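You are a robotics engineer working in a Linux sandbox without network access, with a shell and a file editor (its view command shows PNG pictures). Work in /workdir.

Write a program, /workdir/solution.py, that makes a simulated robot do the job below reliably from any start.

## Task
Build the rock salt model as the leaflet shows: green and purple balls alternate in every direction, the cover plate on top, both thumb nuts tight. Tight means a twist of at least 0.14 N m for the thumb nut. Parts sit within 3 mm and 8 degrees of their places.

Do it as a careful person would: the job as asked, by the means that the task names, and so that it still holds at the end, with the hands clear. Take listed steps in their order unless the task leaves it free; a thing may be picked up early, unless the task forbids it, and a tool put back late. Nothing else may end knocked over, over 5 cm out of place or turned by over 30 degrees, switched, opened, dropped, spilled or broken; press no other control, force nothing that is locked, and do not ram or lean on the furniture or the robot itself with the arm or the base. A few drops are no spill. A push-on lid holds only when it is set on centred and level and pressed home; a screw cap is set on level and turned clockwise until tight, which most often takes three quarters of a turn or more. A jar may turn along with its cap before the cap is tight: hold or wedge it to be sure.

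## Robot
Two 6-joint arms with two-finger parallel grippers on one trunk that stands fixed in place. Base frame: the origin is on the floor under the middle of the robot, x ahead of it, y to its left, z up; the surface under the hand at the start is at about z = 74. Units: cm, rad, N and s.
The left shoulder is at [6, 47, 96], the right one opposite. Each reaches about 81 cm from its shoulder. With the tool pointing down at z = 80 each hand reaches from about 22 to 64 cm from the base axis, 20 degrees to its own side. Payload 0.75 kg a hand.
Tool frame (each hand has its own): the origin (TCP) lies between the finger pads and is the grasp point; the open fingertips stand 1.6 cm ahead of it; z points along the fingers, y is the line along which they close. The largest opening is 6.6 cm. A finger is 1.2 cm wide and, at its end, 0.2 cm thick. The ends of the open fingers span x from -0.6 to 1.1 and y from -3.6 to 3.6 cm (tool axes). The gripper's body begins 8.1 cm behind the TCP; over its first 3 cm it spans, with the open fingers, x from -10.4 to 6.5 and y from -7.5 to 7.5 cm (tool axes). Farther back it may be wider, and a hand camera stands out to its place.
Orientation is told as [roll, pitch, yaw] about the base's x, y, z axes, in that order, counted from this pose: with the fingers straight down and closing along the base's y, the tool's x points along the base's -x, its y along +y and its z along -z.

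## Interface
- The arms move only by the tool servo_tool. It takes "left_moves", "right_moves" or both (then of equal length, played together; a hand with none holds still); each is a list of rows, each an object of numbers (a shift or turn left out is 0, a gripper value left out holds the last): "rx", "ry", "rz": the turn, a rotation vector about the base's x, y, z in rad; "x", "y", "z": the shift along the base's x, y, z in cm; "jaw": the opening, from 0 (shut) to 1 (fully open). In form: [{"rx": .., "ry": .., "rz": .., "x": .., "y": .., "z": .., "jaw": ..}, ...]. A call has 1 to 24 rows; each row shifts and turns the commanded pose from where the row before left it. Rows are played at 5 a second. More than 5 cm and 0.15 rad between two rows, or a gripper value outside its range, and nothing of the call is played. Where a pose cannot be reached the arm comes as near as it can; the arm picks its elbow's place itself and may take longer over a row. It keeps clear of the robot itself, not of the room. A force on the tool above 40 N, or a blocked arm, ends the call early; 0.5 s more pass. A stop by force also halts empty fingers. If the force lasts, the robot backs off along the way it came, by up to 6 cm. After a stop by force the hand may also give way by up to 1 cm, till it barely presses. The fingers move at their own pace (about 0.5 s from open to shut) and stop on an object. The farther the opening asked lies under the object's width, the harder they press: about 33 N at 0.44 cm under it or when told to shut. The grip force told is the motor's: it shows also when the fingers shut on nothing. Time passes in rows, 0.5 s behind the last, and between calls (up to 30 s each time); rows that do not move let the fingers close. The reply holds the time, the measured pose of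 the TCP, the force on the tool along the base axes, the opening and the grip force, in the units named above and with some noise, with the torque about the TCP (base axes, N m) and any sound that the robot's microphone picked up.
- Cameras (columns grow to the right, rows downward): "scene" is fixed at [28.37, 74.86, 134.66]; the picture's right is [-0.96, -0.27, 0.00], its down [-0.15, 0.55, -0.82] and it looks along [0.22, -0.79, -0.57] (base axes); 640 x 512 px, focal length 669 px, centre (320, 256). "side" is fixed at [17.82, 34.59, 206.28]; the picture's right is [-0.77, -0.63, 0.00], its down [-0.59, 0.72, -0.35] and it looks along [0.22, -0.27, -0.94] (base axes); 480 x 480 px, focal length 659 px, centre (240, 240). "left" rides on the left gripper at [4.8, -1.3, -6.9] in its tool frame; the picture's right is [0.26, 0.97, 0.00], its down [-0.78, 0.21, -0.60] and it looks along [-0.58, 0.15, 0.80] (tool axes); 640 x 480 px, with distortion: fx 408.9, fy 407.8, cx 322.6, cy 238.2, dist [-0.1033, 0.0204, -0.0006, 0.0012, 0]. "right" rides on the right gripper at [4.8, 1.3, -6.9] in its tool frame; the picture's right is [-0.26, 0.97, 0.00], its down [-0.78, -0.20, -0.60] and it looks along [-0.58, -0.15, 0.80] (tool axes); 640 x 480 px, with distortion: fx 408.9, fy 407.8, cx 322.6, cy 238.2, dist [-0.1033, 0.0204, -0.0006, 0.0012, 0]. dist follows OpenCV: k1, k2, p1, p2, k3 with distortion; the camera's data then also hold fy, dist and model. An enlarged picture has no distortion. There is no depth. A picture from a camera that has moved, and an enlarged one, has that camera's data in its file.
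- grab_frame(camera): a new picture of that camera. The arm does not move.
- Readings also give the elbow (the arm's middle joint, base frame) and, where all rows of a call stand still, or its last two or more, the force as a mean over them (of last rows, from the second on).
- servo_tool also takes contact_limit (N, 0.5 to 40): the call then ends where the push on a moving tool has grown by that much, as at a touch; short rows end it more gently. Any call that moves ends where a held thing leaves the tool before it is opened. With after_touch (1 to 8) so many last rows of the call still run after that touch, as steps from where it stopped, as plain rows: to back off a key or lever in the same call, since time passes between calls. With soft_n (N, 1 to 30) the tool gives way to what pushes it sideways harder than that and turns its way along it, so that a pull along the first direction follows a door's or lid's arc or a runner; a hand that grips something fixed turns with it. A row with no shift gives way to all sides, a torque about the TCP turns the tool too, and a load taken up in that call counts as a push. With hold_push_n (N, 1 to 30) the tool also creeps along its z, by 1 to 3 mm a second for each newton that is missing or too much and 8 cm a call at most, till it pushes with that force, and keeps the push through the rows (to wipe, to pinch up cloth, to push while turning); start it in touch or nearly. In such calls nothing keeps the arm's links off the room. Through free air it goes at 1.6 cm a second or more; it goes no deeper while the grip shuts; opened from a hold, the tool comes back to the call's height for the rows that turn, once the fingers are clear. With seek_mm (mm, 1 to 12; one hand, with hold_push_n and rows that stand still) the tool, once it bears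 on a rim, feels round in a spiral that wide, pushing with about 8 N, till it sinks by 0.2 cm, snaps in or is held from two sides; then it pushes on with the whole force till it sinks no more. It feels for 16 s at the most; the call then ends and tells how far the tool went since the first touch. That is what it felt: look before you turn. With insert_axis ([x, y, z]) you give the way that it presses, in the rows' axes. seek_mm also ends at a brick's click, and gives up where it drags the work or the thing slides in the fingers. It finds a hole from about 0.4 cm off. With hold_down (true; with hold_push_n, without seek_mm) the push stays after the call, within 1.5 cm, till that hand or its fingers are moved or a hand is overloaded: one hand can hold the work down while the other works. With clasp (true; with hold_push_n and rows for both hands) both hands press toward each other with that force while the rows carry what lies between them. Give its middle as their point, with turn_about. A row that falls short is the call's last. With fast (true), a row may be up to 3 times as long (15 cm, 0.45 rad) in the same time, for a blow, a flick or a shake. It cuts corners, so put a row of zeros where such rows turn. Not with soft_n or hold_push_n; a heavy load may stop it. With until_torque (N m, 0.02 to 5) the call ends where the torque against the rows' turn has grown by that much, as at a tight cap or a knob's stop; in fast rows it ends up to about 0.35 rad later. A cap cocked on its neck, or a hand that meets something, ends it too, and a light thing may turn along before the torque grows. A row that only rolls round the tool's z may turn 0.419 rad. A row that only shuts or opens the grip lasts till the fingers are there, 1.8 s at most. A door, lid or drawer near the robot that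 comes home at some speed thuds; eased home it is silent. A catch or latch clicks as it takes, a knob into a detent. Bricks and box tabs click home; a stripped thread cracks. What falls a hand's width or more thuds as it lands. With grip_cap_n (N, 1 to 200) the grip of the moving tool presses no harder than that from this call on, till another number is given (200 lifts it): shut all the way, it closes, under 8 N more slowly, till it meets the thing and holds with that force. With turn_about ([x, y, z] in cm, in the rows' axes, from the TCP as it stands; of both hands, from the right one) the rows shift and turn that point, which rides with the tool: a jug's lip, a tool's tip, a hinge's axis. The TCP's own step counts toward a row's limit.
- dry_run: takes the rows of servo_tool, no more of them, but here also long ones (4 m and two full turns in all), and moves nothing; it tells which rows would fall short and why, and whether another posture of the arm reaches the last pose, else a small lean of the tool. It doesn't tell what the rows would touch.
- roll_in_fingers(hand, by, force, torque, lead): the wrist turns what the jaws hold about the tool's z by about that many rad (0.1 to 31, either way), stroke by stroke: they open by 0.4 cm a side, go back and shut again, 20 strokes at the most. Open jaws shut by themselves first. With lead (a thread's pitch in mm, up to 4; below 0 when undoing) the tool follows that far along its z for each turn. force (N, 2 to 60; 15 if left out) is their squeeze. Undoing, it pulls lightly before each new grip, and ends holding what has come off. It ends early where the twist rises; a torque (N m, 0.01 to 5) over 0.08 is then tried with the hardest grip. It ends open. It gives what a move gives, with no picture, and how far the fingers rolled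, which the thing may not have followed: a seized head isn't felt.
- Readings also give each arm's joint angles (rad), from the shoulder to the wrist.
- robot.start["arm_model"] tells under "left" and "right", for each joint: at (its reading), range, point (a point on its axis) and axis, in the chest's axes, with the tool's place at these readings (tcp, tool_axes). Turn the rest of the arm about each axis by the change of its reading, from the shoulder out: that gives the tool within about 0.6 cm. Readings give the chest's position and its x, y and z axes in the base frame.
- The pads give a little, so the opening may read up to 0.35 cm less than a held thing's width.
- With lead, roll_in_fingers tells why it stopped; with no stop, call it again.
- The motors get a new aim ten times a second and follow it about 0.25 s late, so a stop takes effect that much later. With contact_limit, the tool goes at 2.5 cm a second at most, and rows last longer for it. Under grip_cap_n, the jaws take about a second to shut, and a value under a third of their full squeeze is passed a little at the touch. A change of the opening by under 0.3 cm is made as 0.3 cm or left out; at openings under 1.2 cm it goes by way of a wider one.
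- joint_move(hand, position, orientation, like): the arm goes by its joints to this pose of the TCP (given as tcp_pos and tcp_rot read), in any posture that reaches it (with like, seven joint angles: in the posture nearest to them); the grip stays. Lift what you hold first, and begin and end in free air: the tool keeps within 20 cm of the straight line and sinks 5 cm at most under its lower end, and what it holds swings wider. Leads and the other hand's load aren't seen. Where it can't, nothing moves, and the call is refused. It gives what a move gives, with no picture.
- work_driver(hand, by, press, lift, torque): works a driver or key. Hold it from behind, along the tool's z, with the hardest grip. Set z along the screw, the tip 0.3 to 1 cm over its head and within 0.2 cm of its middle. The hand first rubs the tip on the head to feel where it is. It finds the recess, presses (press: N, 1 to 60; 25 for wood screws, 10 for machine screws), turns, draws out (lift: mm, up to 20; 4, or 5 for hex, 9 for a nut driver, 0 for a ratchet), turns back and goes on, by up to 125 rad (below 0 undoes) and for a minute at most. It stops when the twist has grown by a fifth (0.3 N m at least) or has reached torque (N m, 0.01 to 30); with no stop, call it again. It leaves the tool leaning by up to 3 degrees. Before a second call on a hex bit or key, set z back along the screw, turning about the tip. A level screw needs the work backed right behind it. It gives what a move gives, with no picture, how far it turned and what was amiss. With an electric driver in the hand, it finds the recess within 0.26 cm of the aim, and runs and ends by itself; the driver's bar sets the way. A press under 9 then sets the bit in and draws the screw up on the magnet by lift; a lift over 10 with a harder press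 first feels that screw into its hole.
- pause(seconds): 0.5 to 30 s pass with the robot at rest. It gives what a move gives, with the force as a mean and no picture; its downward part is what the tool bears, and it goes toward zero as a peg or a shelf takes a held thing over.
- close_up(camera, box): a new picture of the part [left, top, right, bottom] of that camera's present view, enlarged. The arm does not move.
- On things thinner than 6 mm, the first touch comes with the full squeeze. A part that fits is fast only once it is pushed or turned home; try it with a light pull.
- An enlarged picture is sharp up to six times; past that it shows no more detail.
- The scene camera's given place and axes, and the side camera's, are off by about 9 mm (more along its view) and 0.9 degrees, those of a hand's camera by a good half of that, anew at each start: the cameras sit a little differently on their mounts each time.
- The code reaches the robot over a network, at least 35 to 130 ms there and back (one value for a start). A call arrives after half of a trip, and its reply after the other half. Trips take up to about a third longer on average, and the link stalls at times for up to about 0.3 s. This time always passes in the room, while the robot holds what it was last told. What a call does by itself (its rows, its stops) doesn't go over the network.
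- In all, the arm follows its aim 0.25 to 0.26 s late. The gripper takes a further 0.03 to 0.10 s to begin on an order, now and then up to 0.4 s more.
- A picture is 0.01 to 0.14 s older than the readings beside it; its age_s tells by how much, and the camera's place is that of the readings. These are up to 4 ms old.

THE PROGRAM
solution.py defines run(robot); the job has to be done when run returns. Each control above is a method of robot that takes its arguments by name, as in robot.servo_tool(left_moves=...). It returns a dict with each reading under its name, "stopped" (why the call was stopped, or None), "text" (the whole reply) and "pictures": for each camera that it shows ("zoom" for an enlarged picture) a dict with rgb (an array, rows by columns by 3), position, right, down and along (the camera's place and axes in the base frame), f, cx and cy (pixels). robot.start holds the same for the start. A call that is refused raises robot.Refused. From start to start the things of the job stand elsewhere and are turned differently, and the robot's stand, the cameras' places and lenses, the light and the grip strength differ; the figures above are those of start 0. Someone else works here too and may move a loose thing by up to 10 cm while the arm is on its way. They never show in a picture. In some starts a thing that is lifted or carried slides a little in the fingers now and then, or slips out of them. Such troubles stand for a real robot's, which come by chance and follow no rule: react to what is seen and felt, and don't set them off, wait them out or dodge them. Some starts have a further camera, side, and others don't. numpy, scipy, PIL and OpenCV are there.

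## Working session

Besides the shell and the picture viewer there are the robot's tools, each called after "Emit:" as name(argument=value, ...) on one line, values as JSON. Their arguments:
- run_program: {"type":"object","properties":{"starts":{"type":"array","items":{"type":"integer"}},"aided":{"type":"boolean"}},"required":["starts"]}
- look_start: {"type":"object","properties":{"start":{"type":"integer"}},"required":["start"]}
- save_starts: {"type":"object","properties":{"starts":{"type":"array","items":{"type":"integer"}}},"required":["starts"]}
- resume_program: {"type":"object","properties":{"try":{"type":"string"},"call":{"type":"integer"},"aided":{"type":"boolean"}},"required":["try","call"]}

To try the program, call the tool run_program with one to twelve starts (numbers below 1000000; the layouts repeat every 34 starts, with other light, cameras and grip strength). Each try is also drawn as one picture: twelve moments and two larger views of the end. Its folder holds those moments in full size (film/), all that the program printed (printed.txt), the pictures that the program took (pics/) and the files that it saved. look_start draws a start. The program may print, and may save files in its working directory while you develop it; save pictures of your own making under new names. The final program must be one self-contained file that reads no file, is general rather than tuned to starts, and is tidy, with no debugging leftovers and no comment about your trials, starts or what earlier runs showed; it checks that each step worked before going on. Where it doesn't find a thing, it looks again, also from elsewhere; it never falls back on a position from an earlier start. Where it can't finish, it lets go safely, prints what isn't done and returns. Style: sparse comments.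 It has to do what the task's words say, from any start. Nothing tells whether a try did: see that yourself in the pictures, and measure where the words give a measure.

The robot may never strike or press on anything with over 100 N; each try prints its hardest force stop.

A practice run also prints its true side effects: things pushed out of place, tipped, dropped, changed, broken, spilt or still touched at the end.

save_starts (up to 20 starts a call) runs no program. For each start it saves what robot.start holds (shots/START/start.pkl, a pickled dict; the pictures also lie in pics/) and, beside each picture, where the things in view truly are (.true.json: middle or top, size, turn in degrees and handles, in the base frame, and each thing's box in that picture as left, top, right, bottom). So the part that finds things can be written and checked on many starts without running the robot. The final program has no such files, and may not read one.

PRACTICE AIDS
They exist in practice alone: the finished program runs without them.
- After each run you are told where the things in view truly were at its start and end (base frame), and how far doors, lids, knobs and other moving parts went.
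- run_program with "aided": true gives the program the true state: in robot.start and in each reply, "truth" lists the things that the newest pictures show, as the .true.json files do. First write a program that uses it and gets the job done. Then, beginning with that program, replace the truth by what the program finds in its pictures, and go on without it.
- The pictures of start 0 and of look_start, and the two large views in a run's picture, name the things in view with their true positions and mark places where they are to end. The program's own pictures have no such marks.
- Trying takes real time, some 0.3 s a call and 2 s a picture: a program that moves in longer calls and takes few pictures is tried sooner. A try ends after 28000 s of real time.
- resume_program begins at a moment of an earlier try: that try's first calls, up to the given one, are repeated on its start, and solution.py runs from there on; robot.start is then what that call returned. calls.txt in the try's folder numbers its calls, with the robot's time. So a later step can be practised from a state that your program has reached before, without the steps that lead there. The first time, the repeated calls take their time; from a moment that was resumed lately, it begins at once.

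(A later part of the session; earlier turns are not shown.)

```bash
cd /workdir; cat src/10_arm.py src/20_view.py src/25_things.py src/30_balls.py
```

```text
"""Builds the rock salt model: twelve balls, the cover plate and two thumb nuts. Units: cm, rad, N."""
import itertools

import cv2
import numpy as np
from scipy.spatial.transform import Rotation

DEG = np.pi / 180
UP = np.array([0., 0., 1.])
TOOL_DOWN = np.diag([-1., 1., -1.])
MAX_GAP = 6.6


class Failed(Exception):
    pass


def unit(v):
    v = np.asarray(v, float)
    return v / (np.linalg.norm(v, axis=-1, keepdims=True) + 1e-12)


def norm(v):
    return np.linalg.norm(v, axis=-1)


def rot(vector):
    return Rotation.from_rotvec(vector).as_matrix()


def rotvec(matrix):
    return Rotation.from_matrix(matrix).as_rotvec()


def wrap(angle, period=2 * np.pi):
    return (angle + period / 2) % period - period / 2


def heading(azimuth):
    return np.array([np.cos(azimuth), np.sin(azimuth), 0.])


def attitude(azimuth, tilt):
    """Tool axes with a level closing line and the fingers leaning from straight down toward azimuth."""
    return rot(UP * azimuth) @ rot([0, -tilt, 0]) @ TOOL_DOWN


def eased(count):
    """Shares of a way that is begun and ended gently."""
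    return (1 - np.cos(np.linspace(0, np.pi, count + 1)[1:])) / 2


def apply(matrix, vector):
    return (matrix @ vector[..., None])[..., 0]


def solve(residuals, x, robust, rounds=12):
    """Least squares in which the first `robust` residuals may be outliers."""
    for turn in range(rounds):
        r = residuals(x)
        J = np.array([residuals(x + step) - r for step in np.eye(len(x)) * 1e-5]).T / 1e-5
        weights = np.ones(len(r))
        scale = max(1.5, 2 * np.median(np.abs(r[:robust]))) * max(1, 4 - turn)
        weights[:robust] = 1 / (1 + (r[:robust] / scale) ** 2)
        step = np.linalg.solve(J.T @ (J * weights[:, None]), J.T @ (weights * r))
        x = x - step
        if turn > 2 and np.abs(J @ step).max() < .05:
            break
    return x


class Arm:
    """One arm. Poses are true ones: the joint readings corrected by the calibration `cal`."""

    JOINTS = [0, 1, 3, 4, 5, 6]
    SLACK = np.array([4.5, 14, 8, 3.5, 2.5, 3.5]) * 1e-3
    RUN_UP = np.array([5, 8, 9, 12, 12, 14]) * 1e-3
    # joint offsets, sag of three joints, shift and lean of the base, shift and turn of the camera
    CAL_SIGMA = np.r_[[.03] * 3, [.05] * 3, .012, .006, .004, [.3] * 3, [.003] * 2, [.6] * 3, [.008] * 3]

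    def __init__(self, robot, side):
        self.robot, self.side = robot, side
        start = robot.start
        model = start["arm_model"][side]
        chest, origin = np.array(start["chest axes"]).T, np.array(start["chest position"])
        self.zero = np.array(model["at"])[self.JOINTS]
        self.limits = np.array(model["range"])[self.JOINTS]
        self.axes = unit(np.array(model["axis"])[self.JOINTS] @ chest.T)
        self.points = np.array(model["point"])[self.JOINTS] @ chest.T + origin
        self.home = chest @ model["tcp"] + origin, rot(rotvec(chest @ np.array(model["tool_axes"]).T))
        self.shoulder = self.points[1]
        self.sign = np.sign(self.shoulder[1])
        self.cal = np.zeros(len(self.CAL_SIGMA))
        self.drag = np.zeros(6)
        self.read(start)
        self.goal = self.q
        camera = View(start["pictures"][side])
        p, R = self.forward(self.q)
        self.mount = R.T @ (camera.p - p), R.T @ camera.R

    def forward(self, q, jacobian=False):
        q = np.asarray(q, float)
        R, t = np.eye(3), np.zeros(3)
        axes, points = [], []
        for i, (axis, point) in enumerate(zip(self.axes, self.points)):
            axes.append(R @ axis)
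            points.append(R @ point + t)
            turn = rot((q[..., i] - self.zero[i])[..., None] * axis)
            t = t + apply(R, point - turn @ point)
            R = R @ turn
        p, R = R @ self.home[0] + t, R @ self.home[1]
        if not jacobian:
            return p, R
        return p, R, np.r_[np.cross(axes, p - np.array(points)).T, np.array(axes).T]

    def true(self, q, cal=None):
        cal = self.cal if cal is None else cal
        q = np.asarray(q, float)
        pitch = np.cumsum(q[..., [1, 2, 4]], axis=-1)
        sag = np.zeros_like(q)
        sag[..., 4] = np.cos(pitch[..., 2] - 1.57)
        sag[..., 2] = .8 * np.cos(pitch[..., 1] - 1.57) + .3 * sag[..., 4]
        sag[..., 1] = .5 * np.sin(pitch[..., 0] + .2) + .6 * sag[..., 2]
        p, R = self.forward(q + cal[:6] + sag * [0, cal[6], cal[7], 0, cal[8], 0])
        lean = rot(np.r_[cal[12:14], 0])
        return (p - self.shoulder) @ lean.T + self.shoulder + cal[9:12], lean @ R

    def eye(self, cal=None):
        """The hand camera's place and axes in the tool frame."""
        cal = self.cal if cal is None else cal
        return self.mount[0] + cal[14:17], self.mount[1] @ rot(cal[17:20])

    def inverse(self, p, R, q=None, model=None):
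        q = np.array(self.q if q is None else q)
        for _ in range(40):
            at, axes = (model or self.true)(q)
            J = self.forward(q, True)[2] * np.array([1, 1, 1, 20, 20, 20])[:, None]
            miss = np.r_[p - at, 20 * rotvec(R @ axes.T)]
            if norm(miss) < 2e-3:
                break
            step = np.linalg.solve(J.T @ J + .02 * np.eye(6), J.T @ miss)
            q += step * min(1, .3 / (np.abs(step).max() + 1e-12))
        return q

    def stretch(self, p, R):
        return norm(p - 20 * R[:, 2] - self.shoulder)

    def within_reach(self, p, R):
        while self.stretch(p, R) > 58:
            p = p + .3 * unit(self.shoulder - p + 20 * R[:, 2])
        return p

    def bearing(self, p):
        return np.arctan2(p[1] - self.shoulder[1], p[0] - self.shoulder[0])

    def read(self, reply):
        side = self.side
        self.reply = reply
        R = Rotation.from_euler("xyz", reply[side + "_tcp_rot"]).as_matrix() @ TOOL_DOWN
        joints = np.array(reply[side + "_joint angles"])[self.JOINTS]
        self.q = self.inverse(np.array(reply[side + "_tcp_pos"]), R, joints, self.forward)
        self.gap = reply[side + "_finger_gap"]
        self.force, self.torque = np.array(reply[side + "_contact_force"]), np.array(reply[side + "_ft_torque"])

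    def pose(self):
        return self.true(self.q)

    def learn(self, share):
        """Has the next move make up for this share of the last one's miss."""
        self.goal = self.goal + share * (self.q - self.goal)

    def follow(self, path, gap=None, hold=False, learn=1.):
        """Moves along the joint readings `path`, each aim ahead by its joint's dead band. Returns why it stopped."""
        self.learn(learn)
        aims, last = [self.goal + self.drag], self.goal
        for q in path:
            moves = (np.abs(q - last) > 1.5e-3) & (not hold)
            self.drag = np.where(moves, np.sign(q - last) * self.SLACK, self.drag)
            last = np.where(moves, q, last)
            aims.append(q + self.drag)
        self.goal = path[-1]
        p, R = self.forward(np.array(aims))
        rows = []
        for i in range(len(path)):
            step = np.r_[p[i + 1] - p[i], rotvec(R[i + 1] @ R[i].T)]
            parts = int(max(norm(step[:3]) / 4.9, norm(step[3:]) / .147)) + 1
            rows += [dict(zip(("x", "y", "z", "rx", "ry", "rz"), (step / parts).tolist())) for _ in range(parts)]
        if gap is not None:
            rows[0]["jaw"] = float(np.clip(gap / MAX_GAP, 0, 1))
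        for i in range(0, len(rows), 24):
            self.read(self.robot.servo_tool(**{self.side + "_moves": rows[i:i + 24]}))
            if self.reply["stopped"]:
                self.goal, self.drag = self.q, np.zeros(6)
                return self.reply["stopped"]

    def jaws(self, gap, force=None):
        options = {"grip_cap_n": force} if force else {}
        rows = [{"jaw": float(np.clip(gap / MAX_GAP, 0, 1))}]
        self.read(self.robot.servo_tool(**{self.side + "_moves": rows}, **options))

    def posture(self, p, R):
        """Joint readings for a pose, with the wrist bent forward."""
        azimuth = self.bearing(p - 20 * R[:, 2])
        waist = self.zero[0] + self.axes[0, 2] * (azimuth - self.bearing(self.home[0]))
        wrist = self.inverse(p - 20 * R[:, 2] - 20 * UP, attitude(azimuth, 0), [waist, .5, 1.6, 0, 1, 0])
        forearm = self.true(wrist * [1, 1, 1, 0, 0, 0])[1]
        bend = forearm.T @ R[:, 2]
        roll = np.arctan2(-bend[1], bend[0]) * np.sign(self.axes[3] @ (self.points[4] - self.points[2]))
        q = self.inverse(p, R, np.r_[wrist[:3], -roll, np.arccos(min(bend[2], 1)), roll])
        q[[3, 5]] = wrap(q[[3, 5]])
        return q

    def line(self, p, R, start=None, pace=3.):
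        """Joint readings along a straight move that eases in and out. The wrist's joints turn evenly."""
        q = first = self.q if start is None else start
        last = self.posture(p, R)
        p0, R0 = self.true(first)
        rows = max(norm(p - p0) / pace, norm(rotvec(R @ R0.T)) / .13, np.abs(last - first).max() / .2)
        path = []
        for t in eased(int(1.4 * rows) + 2):
            q = first + t * (last - first)
            for _ in range(3):
                J = self.forward(q, True)[2][:3, :3]
                q[:3] += np.linalg.solve(J.T @ J + .1 * np.eye(3), J.T @ (p0 + t * (p - p0) - self.true(q)[0]))
            path.append(q)
        return path

    def move(self, p, R=None, pace=3.):
        R = self.pose()[1] if R is None else R
        return self.follow(self.line(self.within_reach(p, R), R, pace=pace))

    def line_up(self, grip, goal, R, tolerance, tries=8):
        """Brings the tool's point `grip` to `goal`, every joint arriving the way it goes on when the tool sinks."""
        q = self.posture(goal - R @ grip, R)
        way = np.where(self.posture(goal - R @ grip - UP, R) - q > -1e-3, 1, -1)
        for attempt in range(tries):
            self.follow([q - way * self.RUN_UP * share for share in (1, 1, 1, .6, .25, 0)], learn=(1, .8, .5)[min(attempt, 2)])
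            p, axes = self.pose()
            if norm((p + axes @ grip - goal) * [1, 1, .4]) < tolerance:
                break

    def sink(self, depth, pace=.6):
        p, R = self.pose()
        return self.follow(self.line(p - UP * depth, R, pace=pace), hold=True)


class View:
    """A picture with its camera's lens, place `p` and axes `R`."""

    def __init__(self, picture):
        self.image = np.asarray(picture["rgb"], np.float32)
        self.height, self.width = self.image.shape[:2]
        self.f = picture["f"]
        self.lens = np.array([[self.f, 0, picture["cx"] - .5],
                              [0, picture.get("fy", self.f), picture["cy"] - .5], [0, 0, 1]])
        self.dist = np.array(picture.get("dist", np.zeros(5)), float)
        self.p = np.array(picture["position"], float)
        self.R = rot(rotvec(np.c_[picture["right"], picture["down"], picture["along"]]))

    def rays(self, pixels):
        flat = cv2.undistortPointsIter(np.asarray(pixels, float).reshape(-1, 1, 2), self.lens, self.dist,
                                       None, None, (3, 20, 1e-7)).reshape(-1, 2)
        return unit(np.c_[flat, np.ones(len(flat))])

    def pixels(self, local):
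        """Pixels of points in the camera's frame."""
        depth = np.maximum(local[..., 2], 1e-3)
        x, y = local[..., 0] / depth, local[..., 1] / depth
        k1, k2, p1, p2, k3 = self.dist
        r = np.minimum(x * x + y * y, 2.)
        gain = 1 + r * (k1 + r * (k2 + r * k3))
        u = x * gain + 2 * p1 * x * y + p2 * (r + 2 * x * x)
        v = y * gain + p1 * (r + 2 * y * y) + 2 * p2 * x * y
        return np.stack([self.lens[0, 0] * u + self.lens[0, 2], self.lens[1, 1] * v + self.lens[1, 2]], -1)

    def local(self, points):
        return (np.asarray(points, float) - self.p) @ self.R

    def project(self, points):
        return self.pixels(self.local(points))

    def inside(self, pixels, margin=2):
        u, v = pixels[..., 0], pixels[..., 1]
        return (u > margin) & (v > margin) & (u < self.width - 1 - margin) & (v < self.height - 1 - margin)

    def sample(self, pixels, image=None):
        image = self.image if image is None else image
        grid = np.clip(pixels, -9, 9999).astype(np.float32).reshape(-1, pixels.shape[-2], 2)
        values = cv2.remap(image, grid, None, cv2.INTER_LINEAR, borderMode=cv2.BORDER_REPLICATE)
        return values.reshape(pixels.shape[:-1] + image.shape[2:])

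    def across(self, local, tangents):
        """Pixels of edge points and the direction across each edge."""
        pixels = self.pixels(local)
        along = unit(self.pixels(local + .01 * tangents) - pixels)
        return pixels, along[..., ::-1] * [-1, 1]

    def step(self, pixels, normals, width):
        """Change of the log colour across edges."""
        return np.log((self.sample(pixels + width * normals) + 15) / (self.sample(pixels - width * normals) + 15))

    def snap(self, pixels, normals, reach, rising=False):
        """How far along its normal the strongest edge lies from each pixel, and whether there is one."""
        offsets = np.arange(-reach - 1.5, reach + 1.51, .5)
        lines = pixels + offsets[:, None, None] * normals
        profile = sum(self.sample(lines + k * normals[:, ::-1] * [1, -1]) for k in (-1, 0, 1)) / 3
        slope = profile[2:] - profile[:-2]
        slope = np.maximum(slope.mean(-1), 0) if rising else norm(slope) / 1.7
        offsets = offsets[1:-1, None]
        best = (slope * (1 - .4 * (offsets / (reach + 1)) ** 2)).argmax(0)
        peak = slope[best, np.arange(len(best))]
        weights = np.maximum(slope - .6 * peak, 0) * (np.abs(offsets - offsets[best, 0]) <= 2)
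        shift = (weights * offsets).sum(0) / (weights.sum(0) + 1e-9)
        return shift, (peak > 2.5) & (np.abs(shift) < reach) & self.inside(lines[0]) & self.inside(lines[-1])

    def planes(self, pixels, normals):
        """Normals of the planes through the camera that hold the edges at these pixels."""
        return unit(np.cross(self.rays(pixels), self.rays(pixels + normals[:, ::-1] * [1, -1])))


def around(axis, count):
    first = unit(np.cross(axis, [.1, 1, 0]))
    turn = np.arange(count)[:, None] * 2 * np.pi / count
    return np.cos(turn) * first + np.sin(turn) * np.cross(axis, first)


def segment(a, b, count, margin=.12):
    a, b = np.array(a, float), np.array(b, float)
    return np.c_[a + np.linspace(margin, 1 - margin, count)[:, None] * (b - a), np.tile(unit(b - a), (count, 1))]


def circle(centre, radius, count):
    turn = np.arange(count) * 2 * np.pi / count
    spokes = np.c_[np.cos(turn), np.sin(turn), np.zeros(count)]
    return np.c_[centre + radius * spokes, np.cross(UP, spokes)]


def flanks(foot, height, radius, eye, count):
    """The two sides of an upright cylinder as seen from `eye`."""
    toward = (eye - foot) * [1, 1, 0]
    share = min(radius / norm(toward), 1)
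    side = np.cross(UP, unit(toward)) * np.sqrt(1 - share ** 2)
    feet = [foot + radius * (share * unit(toward) + sign * side) for sign in (1, -1)]
    return np.r_[segment(feet[0], feet[0] + UP * height, count, .05),
                 segment(feet[1] + UP * height, feet[1], count, .05)]


def finger_edges(gap):
    """The fingertips' outline in the tool frame; each tangent runs with the finger on the same side."""
    corners = np.array([[1.527, 1.755, -2], [.815, .193, 1.555], [.815, -.006, 1.555],
                        [-.167, -.006, 1.552], [-1.457, .356, -2]]) + [0, gap / 2, 0]
    edges = np.r_[segment(*corners[:2], 8), segment(*corners[2:4], 6, .15), segment(*corners[3:], 8)]
    return np.r_[edges, edges * [1, -1, 1, -1, 1, -1]]


def limb(centre, radius, eye, count):
    """The outline of a sphere as seen from `eye`."""
    toward, share = unit(eye - centre), radius / norm(eye - centre)
    spokes = around(toward, count)
    return np.c_[centre + radius * (share * toward + np.sqrt(1 - share ** 2) * spokes), np.cross(toward, spokes)]


def facing(edges, centre, eye):
    return unit((edges[:, :3] - centre) * [1, 1, 0]) @ unit((eye - centre) * [1, 1, 0])


def visible(eye, points, spheres):
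    rays, distance = unit(points - eye), norm(points - eye)
    free = np.ones(distance.shape, bool)
    for centre, radius in spheres:
        along = rays @ (centre - eye)
        free &= (norm(eye + along[..., None] * rays - centre) > radius + .15) | (along > distance - .05)
        free &= norm(points - centre) > radius - .05
    return free


def axes_of(pose):
    return rot(np.r_[pose[4:], 0]) @ rot(UP * pose[3])


class Thing:
    """`pose` is its place, its turn and its lean. `rest` is the place's height over the table at the start."""

    def __init__(self, place, turn=0.):
        self.pose = np.r_[place, turn, 0, 0]

    @property
    def p(self):
        return self.pose[:3]

    @property
    def R(self):
        return axes_of(self.pose)

    def put(self, p, R):
        lean = np.cross(UP, R[:, 2])
        lean = unit(lean) * np.arctan2(norm(lean), R[2, 2])
        self.pose = np.r_[p, rotvec(rot(-lean) @ R)[2], lean[:2]]

    def world(self, points):
        return np.asarray(points, float) @ self.R.T + self.p


class Ball(Thing):
    RADIUS = {"green": 2.04, "purple": 1.195}
    HALF_HEIGHT = {"green": 1.98, "purple": 1.08}
    GRASP_DEPTH = {"green": 1.15, "purple": .78}
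    BOARD = 1.2

    def __init__(self, colour, place):
        super().__init__(place)
        self.name, self.colour, self.radius = colour + " ball", colour, self.RADIUS[colour]
        self.width, self.under, self.depth = 2 * self.radius, self.HALF_HEIGHT[colour], self.GRASP_DEPTH[colour]
        self.rest = self.BOARD + self.under

    def spheres(self):
        return [(self.p, self.radius)]


class Progress:
    """What is on the stand: the balls' colours on each rod, the plate, and the nuts' heights over the plate."""

    def __init__(self):
        self.stacks = {corner: [] for corner in Stand.CORNERS}
        self.covered = False
        self.nuts = {}
        self.tight = []


class Stand(Thing):
    """Its place is the middle of the base's top. Threaded rods stand on the diagonal x = y."""

    rest = 1.7
    HALF, PITCH, ROD = 6., 3.355, .243
    COLLAR, COLLAR_HEIGHT = .605, 1.
    THREAD, THREAD_TIP, PLAIN_TIP = 10.75, 12.05, 11.22
    FIRST_LEVEL, LEVEL, PLATE_TOP = 2.07, 3.07, 11.02
    THREADED, COLLARED = [(1, 1), (-1, -1)], [(-1, 1), (1, -1)]
    CORNERS = THREADED + COLLARED
    STEPS = [(COLLARED, "purple"), (THREADED, "green"), (THREADED, "purple"),
             (COLLARED, "green"), (COLLARED, "purple"), (THREADED, "green")]

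    def __init__(self, place, turn, progress):
        super().__init__(place, turn)
        self.progress = progress

    def rod(self, corner, height=0.):
        return np.r_[np.array(corner) * self.PITCH / 2, height]

    def tip(self, corner):
        return self.rod(corner, self.PLAIN_TIP if corner in self.COLLARED else self.THREAD_TIP)

    def balls(self):
        return [(self.rod(corner, self.FIRST_LEVEL + level * self.LEVEL), Ball.RADIUS[colour])
                for corner, stack in self.progress.stacks.items() for level, colour in enumerate(stack)]

    def edges(self, eye):
        square = self.HALF * np.array([[1, 1, 0], [-1, 1, 0], [-1, -1, 0], [1, -1, 0]])
        edges = [segment(a, b, 10) for a, b in zip(square, np.roll(square, -1, 0)) if (eye - a) @ (a + b) < 0]
        edges += [limb(centre, radius, eye, 14) for centre, radius in self.balls()]
        for corner in self.CORNERS:
            foot = self.rod(corner)
            edges.append(flanks(foot + UP * 2, self.THREAD - 2, self.ROD, eye, 14))
            if corner in self.THREADED:
                rim = circle(foot + UP * self.THREAD, self.ROD, 16)
                edges.append(rim[facing(rim, foot, eye) > .6])
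            else:
                rim = circle(foot + UP * self.COLLAR_HEIGHT, self.COLLAR, 16)
                edges.append(rim[facing(rim, foot, eye) > -.7])
        edges = np.concatenate(edges)
        edges = edges[visible(eye, edges[:, :3], self.balls())]
        if self.progress.covered:
            plate = Plate(UP * self.PLATE_TOP)
            edges = np.r_[edges[visible(eye, edges[:, :3], plate.spheres())],
                          plate.edges(eye - plate.p) + np.r_[plate.p, 0, 0, 0]]
        for corner, height in self.progress.nuts.items():
            edges = edges[visible(eye, edges[:, :3], Nut(self.rod(corner, self.PLATE_TOP + height)).spheres())]
        return edges


class Plate(Thing):
    """Its place is the middle of its top."""

    name, rest, width, under, depth = "cover plate", 2.4, 5.6, .8, .95
    HOLE = .3
    HOLES = np.array([np.r_[corner, 0] for corner in Stand.CORNERS]) * Stand.PITCH / 2

    def spheres(self):
        return [(self.world([x, y, -.4]), .65) for x, y in itertools.product(np.linspace(-2.4, 2.4, 7), repeat=2)]

    def edges(self, eye):
        square = self.width / 2 * np.array([[1, 1, 0], [-1, 1, 0], [-1, -1, 0], [1, -1, 0]])
        edges = [circle(hole, self.HOLE, 12) for hole in self.HOLES]
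        for a, b in zip(square, np.roll(square, -1, 0)):
            edges.append(segment(a, b, 12))
            if unit(eye - a) @ unit(a + b) > .15:
                edges.append(segment(a - UP * self.under, b - UP * self.under, 8))
        return np.concatenate(edges)


class Nut(Thing):
    """Its place is the middle of its top."""

    name, rest, width, under, depth = "thumb nut", 2.23, 2.118, 1.432, 1.05
    BAND, CHAMFER, BOSS, HOLE = .905, .1, .762, .282
    TURN_DEPTH = .97
    FREE = .55  # how far it drops onto a rod before the thread takes

    def spheres(self):
        return [(self.p - UP * .6, 1.25)]

    def edges(self, eye):
        radius, middle = self.width / 2, np.zeros(3)
        top, low = circle(middle, radius - self.CHAMFER, 32), circle(-UP * self.BAND, radius, 32)
        boss = circle(-UP * self.under, self.BOSS, 32)
        boss = np.r_[boss[facing(boss, middle, eye) > .1], flanks(-UP * self.under, .3, self.BOSS, eye, 4)]
        rays = eye - boss[:, :3]
        crossing = boss[:, :3] + rays * ((-self.BAND - boss[:, 2]) / np.maximum(rays[:, 2], .01))[:, None]
        return np.r_[circle(middle, self.HOLE, 20), top[facing(top, middle, eye) < -.3],
                     low[facing(low, middle, eye) > .35], boss[norm(crossing[:, :2]) > radius + .15],
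                     flanks(-UP * self.BAND, self.BAND - self.CHAMFER, radius, eye, 6)]


def colour_mask(view, colour):
    r, g, b = cv2.split(cv2.GaussianBlur(view.image, (0, 0), 1.))
    if colour == "green":
        return (g - np.maximum(r, b) > .2 * (g + 12)) & (g - r > .36 * (g + 12))
    return (b - g > .27 * (b + 12)) & (r - g > .06 * (b + 12)) & (b > r)


def cone(rays):
    """Axis and half angle of the cone through these rays."""
    axis = np.linalg.lstsq(rays, np.ones(len(rays)), rcond=None)[0]
    return unit(axis), np.arccos(min(1 / norm(axis), 1))


def search_ball(view, axis, angle):
    """The cone near a rough one whose outline shows best."""
    spokes = around(axis, 48)
    step = max(.016 * angle, .8 / view.f)
    grid = np.mgrid[-7:8, -7:8, -3:11].reshape(3, -1).T * step
    offsets = np.arange(-15, 22) * step
    lines = view.pixels(axis + np.tan(angle + offsets)[:, None, None] * spokes)
    contrast = norm(view.step(lines, unit(lines[-1] - lines[0]), max(1, step * view.f)))
    contrast = np.minimum(contrast, .45) * view.inside(lines)
    shifts = grid[:, :2] @ spokes[[0, 12]]
    index = np.rint((shifts @ spokes.T + grid[:, 2:] - offsets[0]) / step).astype(int)
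    best = contrast[index, np.arange(48)].mean(1).argmax()
    return unit(axis + shifts[best]), angle + grid[best, 2]


def trace_ball(view, axis, angle, mask):
    """Sets a cone on a ball's outline. Returns it with the share of the outline seen, or None."""
    for reach in (2.5 + .01 * angle * view.f, 2):
        spokes = around(axis, 120)
        pixels = view.pixels(axis + np.tan(angle) * spokes)
        normals = unit(view.pixels(axis + np.tan(angle + .001) * spokes) - pixels)
        shift, good = view.snap(pixels, normals, reach)
        good &= view.sample(pixels - (2 + .2 * angle * view.f) * normals, mask) > .5
        rays, used = view.rays(pixels + shift[:, None] * normals), good
        for limit in (1.5, .9, .6):
            if used.sum() < 25:
                return None
            axis, angle = cone(rays[used])
            used = good & (np.abs(np.arccos(rays @ axis) - angle) < max(limit / view.f, .006 * angle))
    return axis, angle, used.mean()


def see_balls(view, colour):
    """Centres, in the camera's frame, of the balls of one colour, each with the share of its outline seen."""
    mask = colour_mask(view, colour).astype(np.uint8)
    random, found = np.random.default_rng(0), []
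    for contour in cv2.findContours(mask, cv2.RETR_EXTERNAL, cv2.CHAIN_APPROX_NONE)[0]:
        pixels = contour[view.inside(contour[:, 0], 1), 0]
        if len(pixels) < 20:
            continue
        rays = view.rays(pixels)
        for _ in range(5):
            if len(rays) < 20:
                break
            first, spread = random.integers(0, len(rays), (200, 1)), random.integers(5, len(rays) // 3, (200, 1))
            a, b, c = rays[(first + spread * np.arange(3)) % len(rays)].transpose(1, 0, 2)
            axes = unit(np.cross(b - a, c - a))
            axes *= np.sign(axes[:, 2:])
            angles = np.arccos(np.clip((axes * a).sum(1), -1, 1))
            size = angles * view.f
            off = np.abs(np.arccos(np.clip(axes @ rays.T, -1, 1)) - angles[:, None]) * view.f
            hits = off < 1 + .008 * np.minimum(size, 150)[:, None]
            score = hits.sum(1) * ((size > 5) & (angles < .45) & (hits.sum(1) > 1.4 * size))
            if score.max() < 15:
                break
            axis, angle = cone(rays[hits[score.argmax()]])
            rays = rays[rays @ axis < np.cos(angle + 3 / view.f)]
            ball = trace_ball(view, *search_ball(view, axis, angle), mask.astype(np.float32))
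            if ball and ball[2] > .3 and all(unit(other) @ ball[0] < np.cos(.3 * ball[1]) for other, _ in found):
                found.append((ball[0] * Ball.RADIUS[colour] / np.sin(ball[1]), ball[2]))
    return found
```

```bash
cd /workdir; cat src/40_hand.py
```

```text
def marks(points, planes, weight, offset=0.):
    """Rows that each say: this point lies `offset` in front of this plane through the camera."""
    column = np.ones((len(planes), 1))
    return np.c_[column * points, planes, column * offset, column * np.reshape(weight, (-1, 1))]


def misfit(rows, local):
    return ((rows[:, 3:6] * local).sum(1) - rows[:, 6]) / norm(local) * rows[:, 7]


def ball_marks(view, centre, radius):
    bearing = marks(np.zeros(3), around(unit(centre), 4)[:2], view.f / .4)
    return np.r_[bearing, marks(np.zeros(3), unit(centre)[None], view.f * radius / norm(centre), norm(centre))]


class Hand(Arm):
    """An arm with its camera. It learns its calibration, and where things are, from its own pictures."""

    def __init__(self, robot, side):
        super().__init__(robot, side)
        self.table = 74.
        self.seen = []
        self.load = self.grip = None

    def place_camera(self, view):
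        (p, R), (eye, axes) = self.true(view.q), self.eye()
        view.p, view.R = p + R @ eye, R @ axes
        return view

    def look(self, box=None):
        if box is None:
            view = View(self.robot.grab_frame(camera=self.side)["pictures"][self.side])
        else:
            view = View(self.robot.close_up(camera=self.side, box=[int(v) for v in box])["pictures"]["zoom"])
        R = view.R @ self.mount[1].T
        view.q = self.q = self.inverse(view.p - R @ self.mount[0], R, model=self.forward)
        view.gap = self.gap
        if self.load:
            p, R = self.pose()
            self.load.put(p + R @ self.grip[0], R @ self.grip[1])
        return self.place_camera(view)

    def vantage(self, target, azimuth, tilt, distance, roll=0.):
        """The pose from which the camera sees `target` clear of the fingers and their load."""
        R = attitude(azimuth, tilt) @ rot(UP * roll)
        eye, axes = self.eye()
        return target - R @ (eye + distance * axes @ unit([.4 * self.sign if self.load else 0, -.255, 1])), R

    def adjust(self):
        """Fits the calibration, the table's height and the things' places to all that was seen."""
        things = list({id(thing): thing for _, thing, _ in self.seen if thing}.values())
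        joints = np.array([q for q, _, _ in self.seen])
        rows = np.concatenate([rows for _, _, rows in self.seen])
        sighting = np.repeat(np.arange(len(self.seen)), [len(rows) for _, _, rows in self.seen])
        owner = np.array([things.index(thing) if thing else -1 for _, thing, _ in self.seen])[sighting]
        rests = np.array([thing.rest for thing in things])
        before = np.array([thing.pose[:4] for thing in things]).reshape(-1, 4)
        count = len(self.cal)

        def residuals(x):
            cal, table, poses = x[:count], x[count], x[count + 1:].reshape(-1, 4)
            (p, R), (eye, axes) = self.true(joints, cal), self.eye(cal)
            poses0 = np.r_[poses, np.zeros((1, 4))]
            world = apply(rot(poses0[:, 3:] * UP)[owner], rows[:, :3]) + poses0[owner, :3]
            tool = np.where(owner[:, None] < 0, rows[:, :3], ((world - p[sighting])[:, None] @ R[sighting])[:, 0])
            return np.r_[misfit(rows, (tool - eye) @ axes), cal / self.CAL_SIGMA, (table - 74) / .5,
                         (poses[:, 2] - table - rests) / .03, (poses - before).ravel() / 10]

        x = solve(residuals, np.r_[self.cal, self.table, before.ravel()], len(rows))
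        self.cal, self.table = x[:count], x[count]
        for thing, pose in zip(things, x[count + 1:].reshape(-1, 4)):
            thing.pose[:4] = pose
        return np.median(np.abs(residuals(x)[:len(rows)]))

    def note_fingers(self, view, search=False):
        edges = finger_edges(view.gap)
        eye, axes = self.eye()
        if search:
            grid = np.mgrid[-1.5:1.51:.1, -1.5:1.51:.1, -1.5:1.51:.1].reshape(3, -1).T
            pixels, normals = view.across((edges[:, :3] - eye - grid[:, None]) @ axes, edges[:, 3:] @ axes)
            score = np.clip(view.step(pixels, normals, 3).mean(-1), -.2, .6).mean(1)
            eye = eye + grid[score.argmax()]
        pixels, normals = view.across((edges[:, :3] - eye) @ axes, edges[:, 3:] @ axes)
        shift, good = view.snap(pixels, normals, 5, rising=True)
        good &= view.step(pixels + shift[:, None] * normals, normals, 3).mean(-1) > .3
        if good.sum() > 20:
            planes = view.planes(pixels + shift[:, None] * normals, normals)
            self.seen.append((view.q, None, marks(edges[good, :3], planes[good], view.f)))

    def spot_balls(self, view, slack):
        """The balls on the boards that a picture shows, each with its centre in the camera's frame."""
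        found = []
        for colour in Ball.RADIUS:
            for centre, share in see_balls(view, colour):
                ball, ray = Ball(colour, view.p + view.R @ centre), view.R @ centre
                drop = self.table + ball.rest - view.p[2]
                if share > .5 and abs(ray[2] - drop) < slack + .05 * abs(drop):
                    found.append((ball, centre))
        return found

    def note_balls(self, view, balls, slack):
        """Matches the balls in a picture to `balls`, which may all be off by `slack`, and adds the new ones."""
        found = [(ball, centre) for ball, centre in self.spot_balls(view, slack) if norm(centre) < 40]
        shifts = [known.p - ball.p for ball, _ in found for known in balls
                  if known.colour == ball.colour and norm(known.p - ball.p) < slack + 1.5]

        def twin(ball, shift):
            near = [known for known in balls if known.colour == ball.colour and norm(known.p - ball.p - shift) < 2.2]
            return near[0] if near else None

        shift = max(shifts, default=np.zeros(3),
                    key=lambda s: sum(bool(twin(ball, s)) for ball, _ in found) - .1 * norm(s))
        for ball, centre in found:
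            known = twin(ball, shift)
            if not known:
                balls.append(ball)
            self.seen.append((view.q, known or ball, ball_marks(view, centre, ball.radius)))

    def unhidden(self, view, local):
        """Which points, in the camera's frame, are in the picture and not behind a finger."""
        eye, axes = self.eye()
        rays = unit(local)
        free = view.inside(view.pixels(local), 6) & (rays[..., 2] > .6)
        edges = finger_edges(view.gap)[[0, 8, 14, 22, 30, 36]]
        planes = unit(np.cross(edges[:, :3] - eye, edges[:, 3:])) @ axes
        behind = rays @ planes.T < .012
        return free & ~behind[..., :3].all(-1) & ~behind[..., 3:].all(-1)

    def outline(self, view, thing):
        edges = thing.edges((view.p - thing.p) @ thing.R)
        points = thing.world(edges[:, :3])
        spheres = self.load.spheres() if self.load and self.load is not thing else []
        return edges[self.unhidden(view, view.local(points)) & visible(view.p, points, spheres)]

    def search(self, view, thing, span, step, turns=(0,), axes=np.eye(3)):
        """Shifts a thing along two axes and turns it about the third to where its edges show best.

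        Returns their contrast.
        """
        edges = self.outline(view, thing)
        shifts = np.mgrid[-span:span + step / 2:step, -span:span + step / 2:step, 0:1].reshape(3, -1).T @ axes.T
        width = max(1.5, .5 * step * view.f / norm(thing.p - view.p))
        best = 0, thing.p, thing.R
        for turn in turns if len(edges) else ():
            R = rot(axes[:, 2] * turn) @ thing.R
            local = view.local(edges[:, :3] @ R.T + thing.p + shifts[:, None])
            score = np.minimum(norm(view.step(*view.across(local, edges[:, 3:] @ R.T @ view.R), width)), .7).mean(1)
            if score.max() > best[0]:
                best = score.max(), thing.p + shifts[score.argmax()], R
        thing.put(*best[1:])
        return best[0]

    def trace(self, view, thing, reach):
        edges = self.outline(view, thing)
        if len(edges) < 12:
            return np.zeros((0, 8)), 12
        pixels, normals = view.across(view.local(thing.world(edges[:, :3])), edges[:, 3:] @ thing.R.T @ view.R)
        shift, good = view.snap(pixels, normals, reach)
        planes = view.planes(pixels + shift[:, None] * normals, normals)
        return marks(edges[good, :3], planes[good], min(view.f, 600)), len(edges)

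    def fit(self, view, thing, sigma, reaches=(5, 3, 2)):
        """Sets a thing on its edges in a picture. Returns the share of them that agree, and their marks."""
        before, sigma = thing.pose.copy(), np.repeat(sigma, [2, 1, 1, 2])

        def residuals(pose):
            local = view.local(rows[:, :3] @ axes_of(pose).T + pose[:3])
            return np.r_[misfit(rows, local), (pose - before) / sigma]

        for reach in reaches:
            rows, count = self.trace(view, thing, reach)
            if len(rows) < 12:
                return 0., rows
            thing.pose = solve(residuals, thing.pose, len(rows), 5)
        return (np.abs(residuals(thing.pose)[:len(rows)]) < 1).sum() / count, rows

    def sight(self, view, thing, span, sigma, turns=(0,), axes=np.eye(3)):
        """Corrects the pose of a thing that is about where it was. Returns whether it is."""
        before = thing.pose.copy()
        share = self.fit(view, thing, sigma)[0]
        if share < .8:
            near, thing.pose = thing.pose, before.copy()
            self.search(view, thing, span, span / 10, turns, axes)
            self.search(view, thing, span / 8, span / 40, axes=axes)
            other = self.fit(view, thing, sigma)[0]
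            if other < share + .08:
                thing.pose = near
            share = max(share, other)
        self.share = share
        if share < .55:
            thing.pose = before
        return share >= .55

    def top_view(self, view, height, scale):
        """The picture laid onto a level plane: its points, their log colours and which of them show."""
        points = np.mgrid[25:85:scale, -45:45:scale, height:height + .5][..., 0].transpose(1, 2, 0)
        local = view.local(points)
        shown = self.unhidden(view, local) & (norm(local) < 50)
        shown &= visible(view.p, points, self.load.spheres() if self.load else [])
        return points, np.log(view.sample(view.pixels(local)) + 10), shown

    def spot_stand(self, view, progress):
        """Looks for the dark square of the base, then for the turn at which collars, threads and balls fit."""
        points, colours, shown = self.top_view(view, self.table + Stand.rest, .2)
        if not shown.any():
            return None
        r, g, b = cv2.GaussianBlur(colours, (0, 0), 1.5).transpose(2, 0, 1)
        green = g - (r + b) / 2
        dark = (g < np.median(g[shown]) - .12) & (green < np.percentile(green[shown], 70) - .07)
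        balls = (colour_mask(view, "green") | colour_mask(view, "purple")).astype(np.float32)
        shown &= view.sample(view.project(points), balls) < .5
        votes = np.where(shown, np.where(dark, 1, -1), 0).astype(np.float32)
        offsets = np.mgrid[-10:10.1:.2, -10:10.1:.2].transpose(1, 2, 0)
        best = .2, None, None
        for turn in np.arange(-45, 45, 5) * DEG:
            reach = np.abs(offsets @ rot(UP * turn)[:2, :2]).max(-1)
            kernel = (reach < Stand.HALF) * 1. - ((reach > Stand.HALF + .4) & (reach < Stand.HALF + 2))
            score = cv2.filter2D(votes, -1, kernel / np.abs(kernel).sum(), borderType=cv2.BORDER_CONSTANT)
            if score.max() > best[0]:
                best = score.max(), points[np.unravel_index(score.argmax(), score.shape)], turn
        if best[1] is None:
            return None
        found = []
        for quarter in (0, np.pi / 2):
            stand = Stand(best[1], best[2] + quarter, progress)
            self.search(view, stand, .9, .1, np.arange(-4, 5) * DEG)
            self.search(view, stand, .2, .03)
            share = self.fit(view, stand, [1, .3, .1, 1e-4])[0]
            found.append((self.search(view, stand, 0, .01), share, stand))
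        _, share, stand = max(found, key=lambda item: item[0])
        return stand if share > .55 else None

    def spot_holes(self, view, height):
        """Dark spots on a level plane, each with how yellow and how bright it is around them."""
        points, colours, shown = self.top_view(view, height, .1)
        reach = norm(np.mgrid[-2:2.01:.1, -2:2.01:.1].transpose(1, 2, 0))

        def mean(image, inner, outer):
            ring = (reach >= inner) & (reach < outer)
            return cv2.filter2D(image, -1, ring / ring.sum())

        r, g, b = cv2.split(colours)
        depth = np.where(shown, mean(g, .45, .8) - mean(g, 0, .18), 0)
        peaks = np.argwhere((depth > .35) & (depth == cv2.dilate(depth, np.ones((9, 9)))))
        peaks = tuple(peaks[np.argsort(-depth[tuple(peaks.T)])[:40]].T)
        yellow = np.minimum(r, g) - b
        return points[peaks], (mean(yellow, .45, .8) - mean(yellow, 1.3, 2))[peaks], mean(b, .45, .8)[peaks]

    def spot_plate(self, view):
        points, _, bright = self.spot_holes(view, self.table + Plate.rest)
        best = .7, None
        for a, b in itertools.permutations(points[bright > np.log(np.median(view.image) + 10) + .2][:12], 2):
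            scale = Stand.PITCH / norm(b - a)
            if .93 < scale < 1.13:
                centre = view.p + ((a + b + np.cross(UP, b - a)) / 2 - view.p) * scale
                plate = Plate(centre, wrap(np.arctan2(*(b - a)[1::-1]), np.pi / 2))
                if self.search(view, plate, .2, .05) > .25:
                    share = self.fit(view, plate, [.5, .5, .1, 1e-4])[0]
                    best = max(best, (share, plate), key=lambda item: item[0])
        return best[1]

    def spot_nuts(self, view):
        points, yellow, _ = self.spot_holes(view, self.table + Nut.rest)
        nuts = []
        for point in points[yellow > .1]:
            found = []
            for height in (Nut.rest, Nut.under):
                nut = Nut(view.p + (point - view.p) * (self.table + height - view.p[2]) / (point[2] - view.p[2]))
                contrast = self.search(view, nut, .2, .03)
                found.append((contrast, self.fit(view, nut, [.3, .15, 1e-4, 1e-4], reaches=(3, 2))[0], nut))
            contrast, share, nut = max(found, key=lambda item: item[0])
            if share > .6 and contrast > .3:
                nuts.append(nut)
        return nuts
```

```bash
cd /workdir; sed -n 1,300p src/50_job.py
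```

```text
class Worker(Hand):
    """A hand that finds, fetches and fits the parts."""

    TIP = np.array([.815, 0, 1.555])  # the fingertips' lowest corner in the tool frame
    BODY = np.array([*itertools.product((-2, 2), np.linspace(-7.5, 7.5, 7), (-8.1, -11)),
                     *itertools.product((-4, 0, 6.5), (-4, 0, 4), (-8.1, -11, -15, -20))])
    CRUISE = 18.5
    CARRY_FORCE, SPIN_FORCE, FULL_FORCE = 20, 10, 200
    TURN_TILT = 43 * DEG
    TIGHT = .06

    def __init__(self, robot, side, progress):
        super().__init__(robot, side)
        self.progress = progress
        self.balls, self.stand = [], None
        self.board = self.pose()[0]
        self.origin = None

    def travel(self, p, R, gap=None, height=CRUISE):
        """Goes up, across and down."""
        level, (at, axes) = self.table + height, self.pose()
        stops = [(np.r_[at[:2], level], axes)] * int(at[2] < level - 1)
        stops += [(np.r_[p[:2], max(p[2], level)], R)] + [(p, R)] * int(p[2] < level)
        path = [self.q]
        for place, axes in stops:
            path += self.line(self.within_reach(place, axes), axes, path[-1], 3.5)
        return self.follow(path[1:], gap)

    def observe(self, target, tilt, distance, swing=0, roll=0, height=CRUISE):
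        p, R = self.vantage(target, self.bearing(target) + swing * DEG, tilt * DEG, distance, roll * DEG)
        self.travel(np.r_[p[:2], max(p[2], self.table + height)], R, height=height)
        return self.look()

    def park(self):
        azimuth = self.bearing(self.board)
        self.travel(np.r_[(self.board - 6 * heading(azimuth))[:2], self.table + self.CRUISE], attitude(azimuth, .45))

    def scan(self, spot, first=None):
        """Looks over the table within reach till `spot` finds something in a picture."""
        places = [self.shoulder + reach * heading(-self.sign * inward * DEG)
                  for reach, inward in itertools.product((62, 45), (42, 20, 62, 0))]
        for place in [first] * (first is not None) + places:
            found = spot(self.observe(np.r_[place[:2], self.table + 2], 12, 27))
            if found:
                return found

    def survey(self):
        """Calibrates the arm and its camera on the balls of its side and on the stand."""
        self.cal, self.table, self.seen, self.balls = np.zeros_like(self.cal), 74., [], []

        def own(balls):
            return [ball for ball in balls if ball.p[1] * self.sign > 0]

        def spot(view):
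            return own(ball for ball, _ in self.spot_balls(self.place_camera(view), 5))

        view = self.look()
        self.note_fingers(view, search=True)
        self.adjust()
        near, balls = spot(view) or self.scan(spot), []
        if not near:
            raise Failed(f"the {self.side} hand sees no balls on its side")
        for i, (swing, tilt, roll, distance) in enumerate([(0, 5, 0, 27), (-25, 15, -25, 24), (35, 30, 0, 22),
                                                           (20, 5, 25, 21), (45, 28, -20, 19), (-35, 30, 25, 22)]):
            self.board = np.r_[np.mean([ball.p[:2] for ball in near], 0), self.table + 3]
            view = self.observe(self.board, tilt, distance, self.sign * swing, roll, 11 if i else self.CRUISE)
            self.note_fingers(view)
            self.note_balls(view, balls, 4 if i < 3 else 2)
            self.adjust()
            near = own(balls) or near
        self.balls = own(balls)
        self.find_stand()
        for swing, tilt, distance, height in [(0, 15, 25, 3), (-25, 25, 20, 5), (0, 32, 14, 9),
                                              (-45, 40, 13, 10), (40, 40, 13, 10)]:
            view = self.observe(self.stand.p + UP * height, tilt, distance, swing, height=16.5)
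            self.search(view, self.stand, .6, .05)
            share, rows = self.fit(view, self.stand, [1, .1, .1, 1e-4])
            if share < .55:
                return False
            self.seen.append((view.q, self.stand, rows))
            misfit = self.adjust()
        self.misfit = misfit
        return misfit < .4

    def find_stand(self):
        def spot(view):
            return self.spot_stand(view, self.progress)

        stand = self.stand
        for _ in range(3):
            stand = self.scan(spot, stand and stand.p)
            closer = stand and spot(self.observe(stand.p + UP * 4, 15, 25))
            if closer:
                if self.stand:
                    closer.pose[3] = self.stand.pose[3] + wrap(closer.pose[3] - self.stand.pose[3], np.pi)
                self.stand = closer
                return
        raise Failed(f"the {self.side} hand doesn't find the stand")

    def sight_stand(self, view):
        return self.sight(view, self.stand, .6, [.2, .05, .02, 1e-4], np.arange(-4, 5, 2) * DEG)

    def stand_moved(self, view):
        """Whether the little that shows of the stand speaks against its known place."""
        stand = Stand(self.stand.p, self.stand.pose[3], self.progress)
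        return len(self.outline(view, stand)) > 20 and self.fit(view, stand, [.2, .05, .02, 1e-4], (8, 4, 2))[0] < .3

    def find_ball(self, colour):
        def spot(view):
            self.balls = [ball for ball, _ in self.spot_balls(view, .6)
                          if norm(ball.p - self.shoulder) < 72 and norm((ball.p - self.stand.p)[:2]) > 5]
            return [ball for ball in self.balls if ball.colour == colour]

        balls = [ball for ball in self.balls if ball.colour == colour] or self.scan(spot, self.board)
        if not balls:
            raise Failed(f"no {colour} ball is found")
        ball = min(balls, key=lambda ball: norm(ball.p - self.shoulder))
        self.balls.remove(ball)
        return ball

    def find_part(self, kind):
        def spot(view):
            parts = [self.spot_plate(view)] if kind is Plate else self.spot_nuts(view)
            return [part for part in parts if part and part.p[2] < self.table + 4]

        parts = self.scan(spot, self.origin and self.origin[0])
        if parts:
            far = min(parts, key=lambda part: norm(part.p - self.shoulder))
            return min(spot(self.observe(far.p, 32, 18, height=16)), key=lambda part: norm(part.p - far.p), default=far)

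    def locate(self, view, thing):
        """Corrects the place of a loose part. Returns whether it is about where it was."""
        if not isinstance(thing, Ball):
            return self.sight(view, thing, 1.5, [.3, .1, .05, 1e-4], np.arange(-9, 10, 3) * DEG)
        rays = [view.R @ centre for centre, _ in see_balls(view, thing.colour)]
        rays = [ray for ray in rays if norm(view.p + ray - thing.p) < 2.5]
        if rays:
            thing.pose[:3] = view.p + rays[0] * (thing.p[2] - view.p[2]) / rays[0][2]
        return bool(rays)

    def strain(self, p, R):
        """How awkward a pose is: near the arm's full stretch, near a straight wrist, or close to the model."""
        q, body = self.posture(p, R), self.BODY @ R.T + p
        low = body[body[:, 2] < self.table + 16]
        crowding = 7 - norm(low[:, :2] - self.stand.p[:2]).min(initial=7)
        return (100 * max(0, .36 - q[4]) ** 2 + max(0, abs(q[3]) - 1.8) + max(0, self.stretch(p, R) - 56.3) ** 2
                + 3 * crowding)

    def plan(self, thing, corner):
        """Tool axes for taking a part and for fitting it. They lean alike, so the part stays level."""
        place, tip = thing.p - UP * thing.depth, self.stand.world(self.stand.tip(corner)) + UP * 2
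        quarters = np.arange(-1, 2) * np.pi / 2
        if isinstance(thing, Plate):
            takes, fits = (wrap(item.pose[3], np.pi / 2) + quarters for item in (thing, self.stand))
        else:
            takes, fits = np.arange(-70, 71, 10) * DEG, [self.bearing(tip)]
        # Parts are reached over the emptied peg board, where there is room for the gripper's body.
        best = 0 if isinstance(thing, Ball) else np.arctan2(*(thing.p - self.board)[1::-1])
        plans = []
        for tilt in np.arange(24, 47, 2) * DEG:
            take = min((self.strain(place - attitude(a, tilt) @ self.TIP, attitude(a, tilt)) + .5 * abs(a - best), a)
                       for a in takes)
            fit = min((self.strain(tip - attitude(a, tilt) @ self.TIP, attitude(a, tilt)), a) for a in fits)
            plans.append((take[0] + fit[0] + tilt, attitude(take[1], tilt), attitude(fit[1], tilt)))
        return min(plans, key=lambda plan: plan[0])[1:]

    def holding(self):
        return .7 * self.load.width < self.gap < self.load.width + .2

    def pick(self, thing, R):
        def goal(height):
            return np.r_[thing.p[:2], max(thing.p[2] - thing.depth, self.table + .3) + height]

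        opening = min(thing.width + 1.5, MAX_GAP)
        self.travel(goal(4.5) - R @ self.TIP, R, opening)
        for _ in range(3):
            turn = thing.pose[3]
            if not self.locate(self.look(), thing):
                return False
            if isinstance(thing, Plate):
                R = rot(UP * wrap(thing.pose[3] - turn, np.pi / 2)) @ R
            self.move(goal(2.5) - R @ self.TIP, R, 1.5)
            self.line_up(self.TIP, goal(2.5), R, .15)
            self.sink(2.5, 1.)
            there = self.locate(self.look(), thing)
            p, axes = self.pose()
            self.miss = p + axes @ self.TIP - goal(0)
            if there and norm(p + axes @ self.TIP - goal(0)) < .4:
                self.jaws(0, self.CARRY_FORCE)
                self.load, self.origin = thing, (p, axes)
                self.grip = axes.T @ (thing.p - p) * [1, 0, 1], axes.T @ thing.R
                if self.holding():
                    self.move(p + UP * 3, R, 1.2)
                    return True
                self.load = None
                self.jaws(opening)
            self.move(goal(4.5) - R @ self.TIP, R)
        return False

    def sight_load(self, view):
        """Measures how the load lies in the fingers. Returns whether it is still there."""
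        load, (p, R) = self.load, self.pose()
        if not self.holding():
            return False
        if isinstance(load, Ball):
            for centre, _ in see_balls(view, load.colour):
                if norm(view.p + view.R @ centre - load.p) < 1.5:
                    load.pose[:3] = view.p + view.R @ centre
        else:
            if isinstance(load, Nut):
                u, v = view.project(load.p - UP * .6)
                view = self.look((u - 100, v - 75, u + 100, v + 75))
            self.sight(view, load, .8, [.15, .15, .03, .03], np.arange(-20, 21, 4) * DEG, R[:, [2, 0, 1]])
        self.grip = R.T @ (load.p - p), R.T @ load.R
        return True

    def entry(self, corner, R):
        """Where the load meets the rod's tip, and the tool axes near `R` that set it level and square."""
        pose = Thing(np.zeros(3))
        pose.put(np.zeros(3), R @ self.grip[1])
        square = wrap(self.stand.pose[3] - pose.pose[3], np.pi / 2) if isinstance(self.load, Plate) else 0
        return (self.stand.world(self.stand.tip(corner)) + UP * self.load.under,
                rot(UP * square) @ rot(-np.r_[pose.pose[4:], 0]) @ R)

    def insert(self, entry):
        """Lowers the load onto the tip, step by step as it goes in. Returns whether it is on."""
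        load = self.load
        room = Nut.FREE if isinstance(load, Nut) else 1.
        for _ in range(3):
            self.sink(load.p[2] - entry[2] + room + .1, .4)
            if not self.sight_load(self.look()):
                return False
            self.miss = load.p - entry
            off, depth = (entry - load.p) * [1, 1, 0], entry[2] - load.p[2]
            if depth > .6 * room and norm(off) < .6:
                return True
            if depth < .12 or norm(off) > .6:
                return False
            if norm(off) > .25:
                self.move(self.pose()[0] + off, pace=.5)
        return False

    def thread(self, corner, R):
        """Sets the load on its rod, or the plate on all four, and lets go. Returns whether that worked."""
        load, approach, pushes = self.load, True, 0
        shift, shifts = np.zeros(3), itertools.cycle([0, -.12, .12, -.22, .22])
        for _ in range(14):
            entry, R = self.entry(corner, R)
            if approach:
                back = 4 * isinstance(load, Plate) * unit(R[:, 2] * [1, 1, 0])
                self.travel(entry + UP * (3 if back.any() else 1.5) - back - R @ self.grip[0], R)
                view = self.look()
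                if not self.sight_load(view):
                    return False
                if isinstance(load, Plate):
                    if self.stand_moved(view):
                        return False
                elif not self.sight_stand(view):
                    self.find_stand()
                    continue
                entry, R = self.entry(corner, R)
                self.move(entry + UP * 1.5 - R @ self.grip[0], R, 1.5)
            self.move(entry + shift + UP * .55 - R @ self.grip[0], R, 1.)
            self.line_up(self.grip[0], entry + shift + UP * .55, R, .12 if isinstance(load, Ball) else .08)
            view = self.look()
            if not self.sight_load(view):
                return False
            approach = not (isinstance(load, Plate) or self.sight_stand(view))
            entry = self.entry(corner, R)[0]
            self.miss = load.p - entry
            if approach or norm((load.p - entry - shift)[:2]) > (.2 if isinstance(load, Ball) else .13):
                continue
            if self.insert(entry):
                if not isinstance(load, Nut):
                    self.sink(load.p[2] - self.stand.p[2] - (10.3 if isinstance(load, Ball) else Stand.PLATE_TOP))
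                self.release()
                return True
            shift, pushes = next(shifts) * unit(R[:, 2] * [1, 1, 0]), pushes + 1
            self.move(self.pose()[0] + UP * 2.5, R, 1.)
            if not self.holding() or pushes == (2 if isinstance(load, Ball) else 6):
                break
        return False

    def release(self):
        self.jaws(self.load.width + (.8 if isinstance(self.load, Ball) else 1.5))
        self.load = None
        p, R = self.pose()
        self.move(p + UP * 4 - R[:, 2], R, 2.)

    def put_back(self):
        if self.load and self.holding():
            p, R = self.origin
            self.travel(p + UP * 2.5, R)
            self.line_up(np.zeros(3), p + UP * 2.5, R, .12)
            self.sink(2.4)
            self.release()
        self.load = None
```

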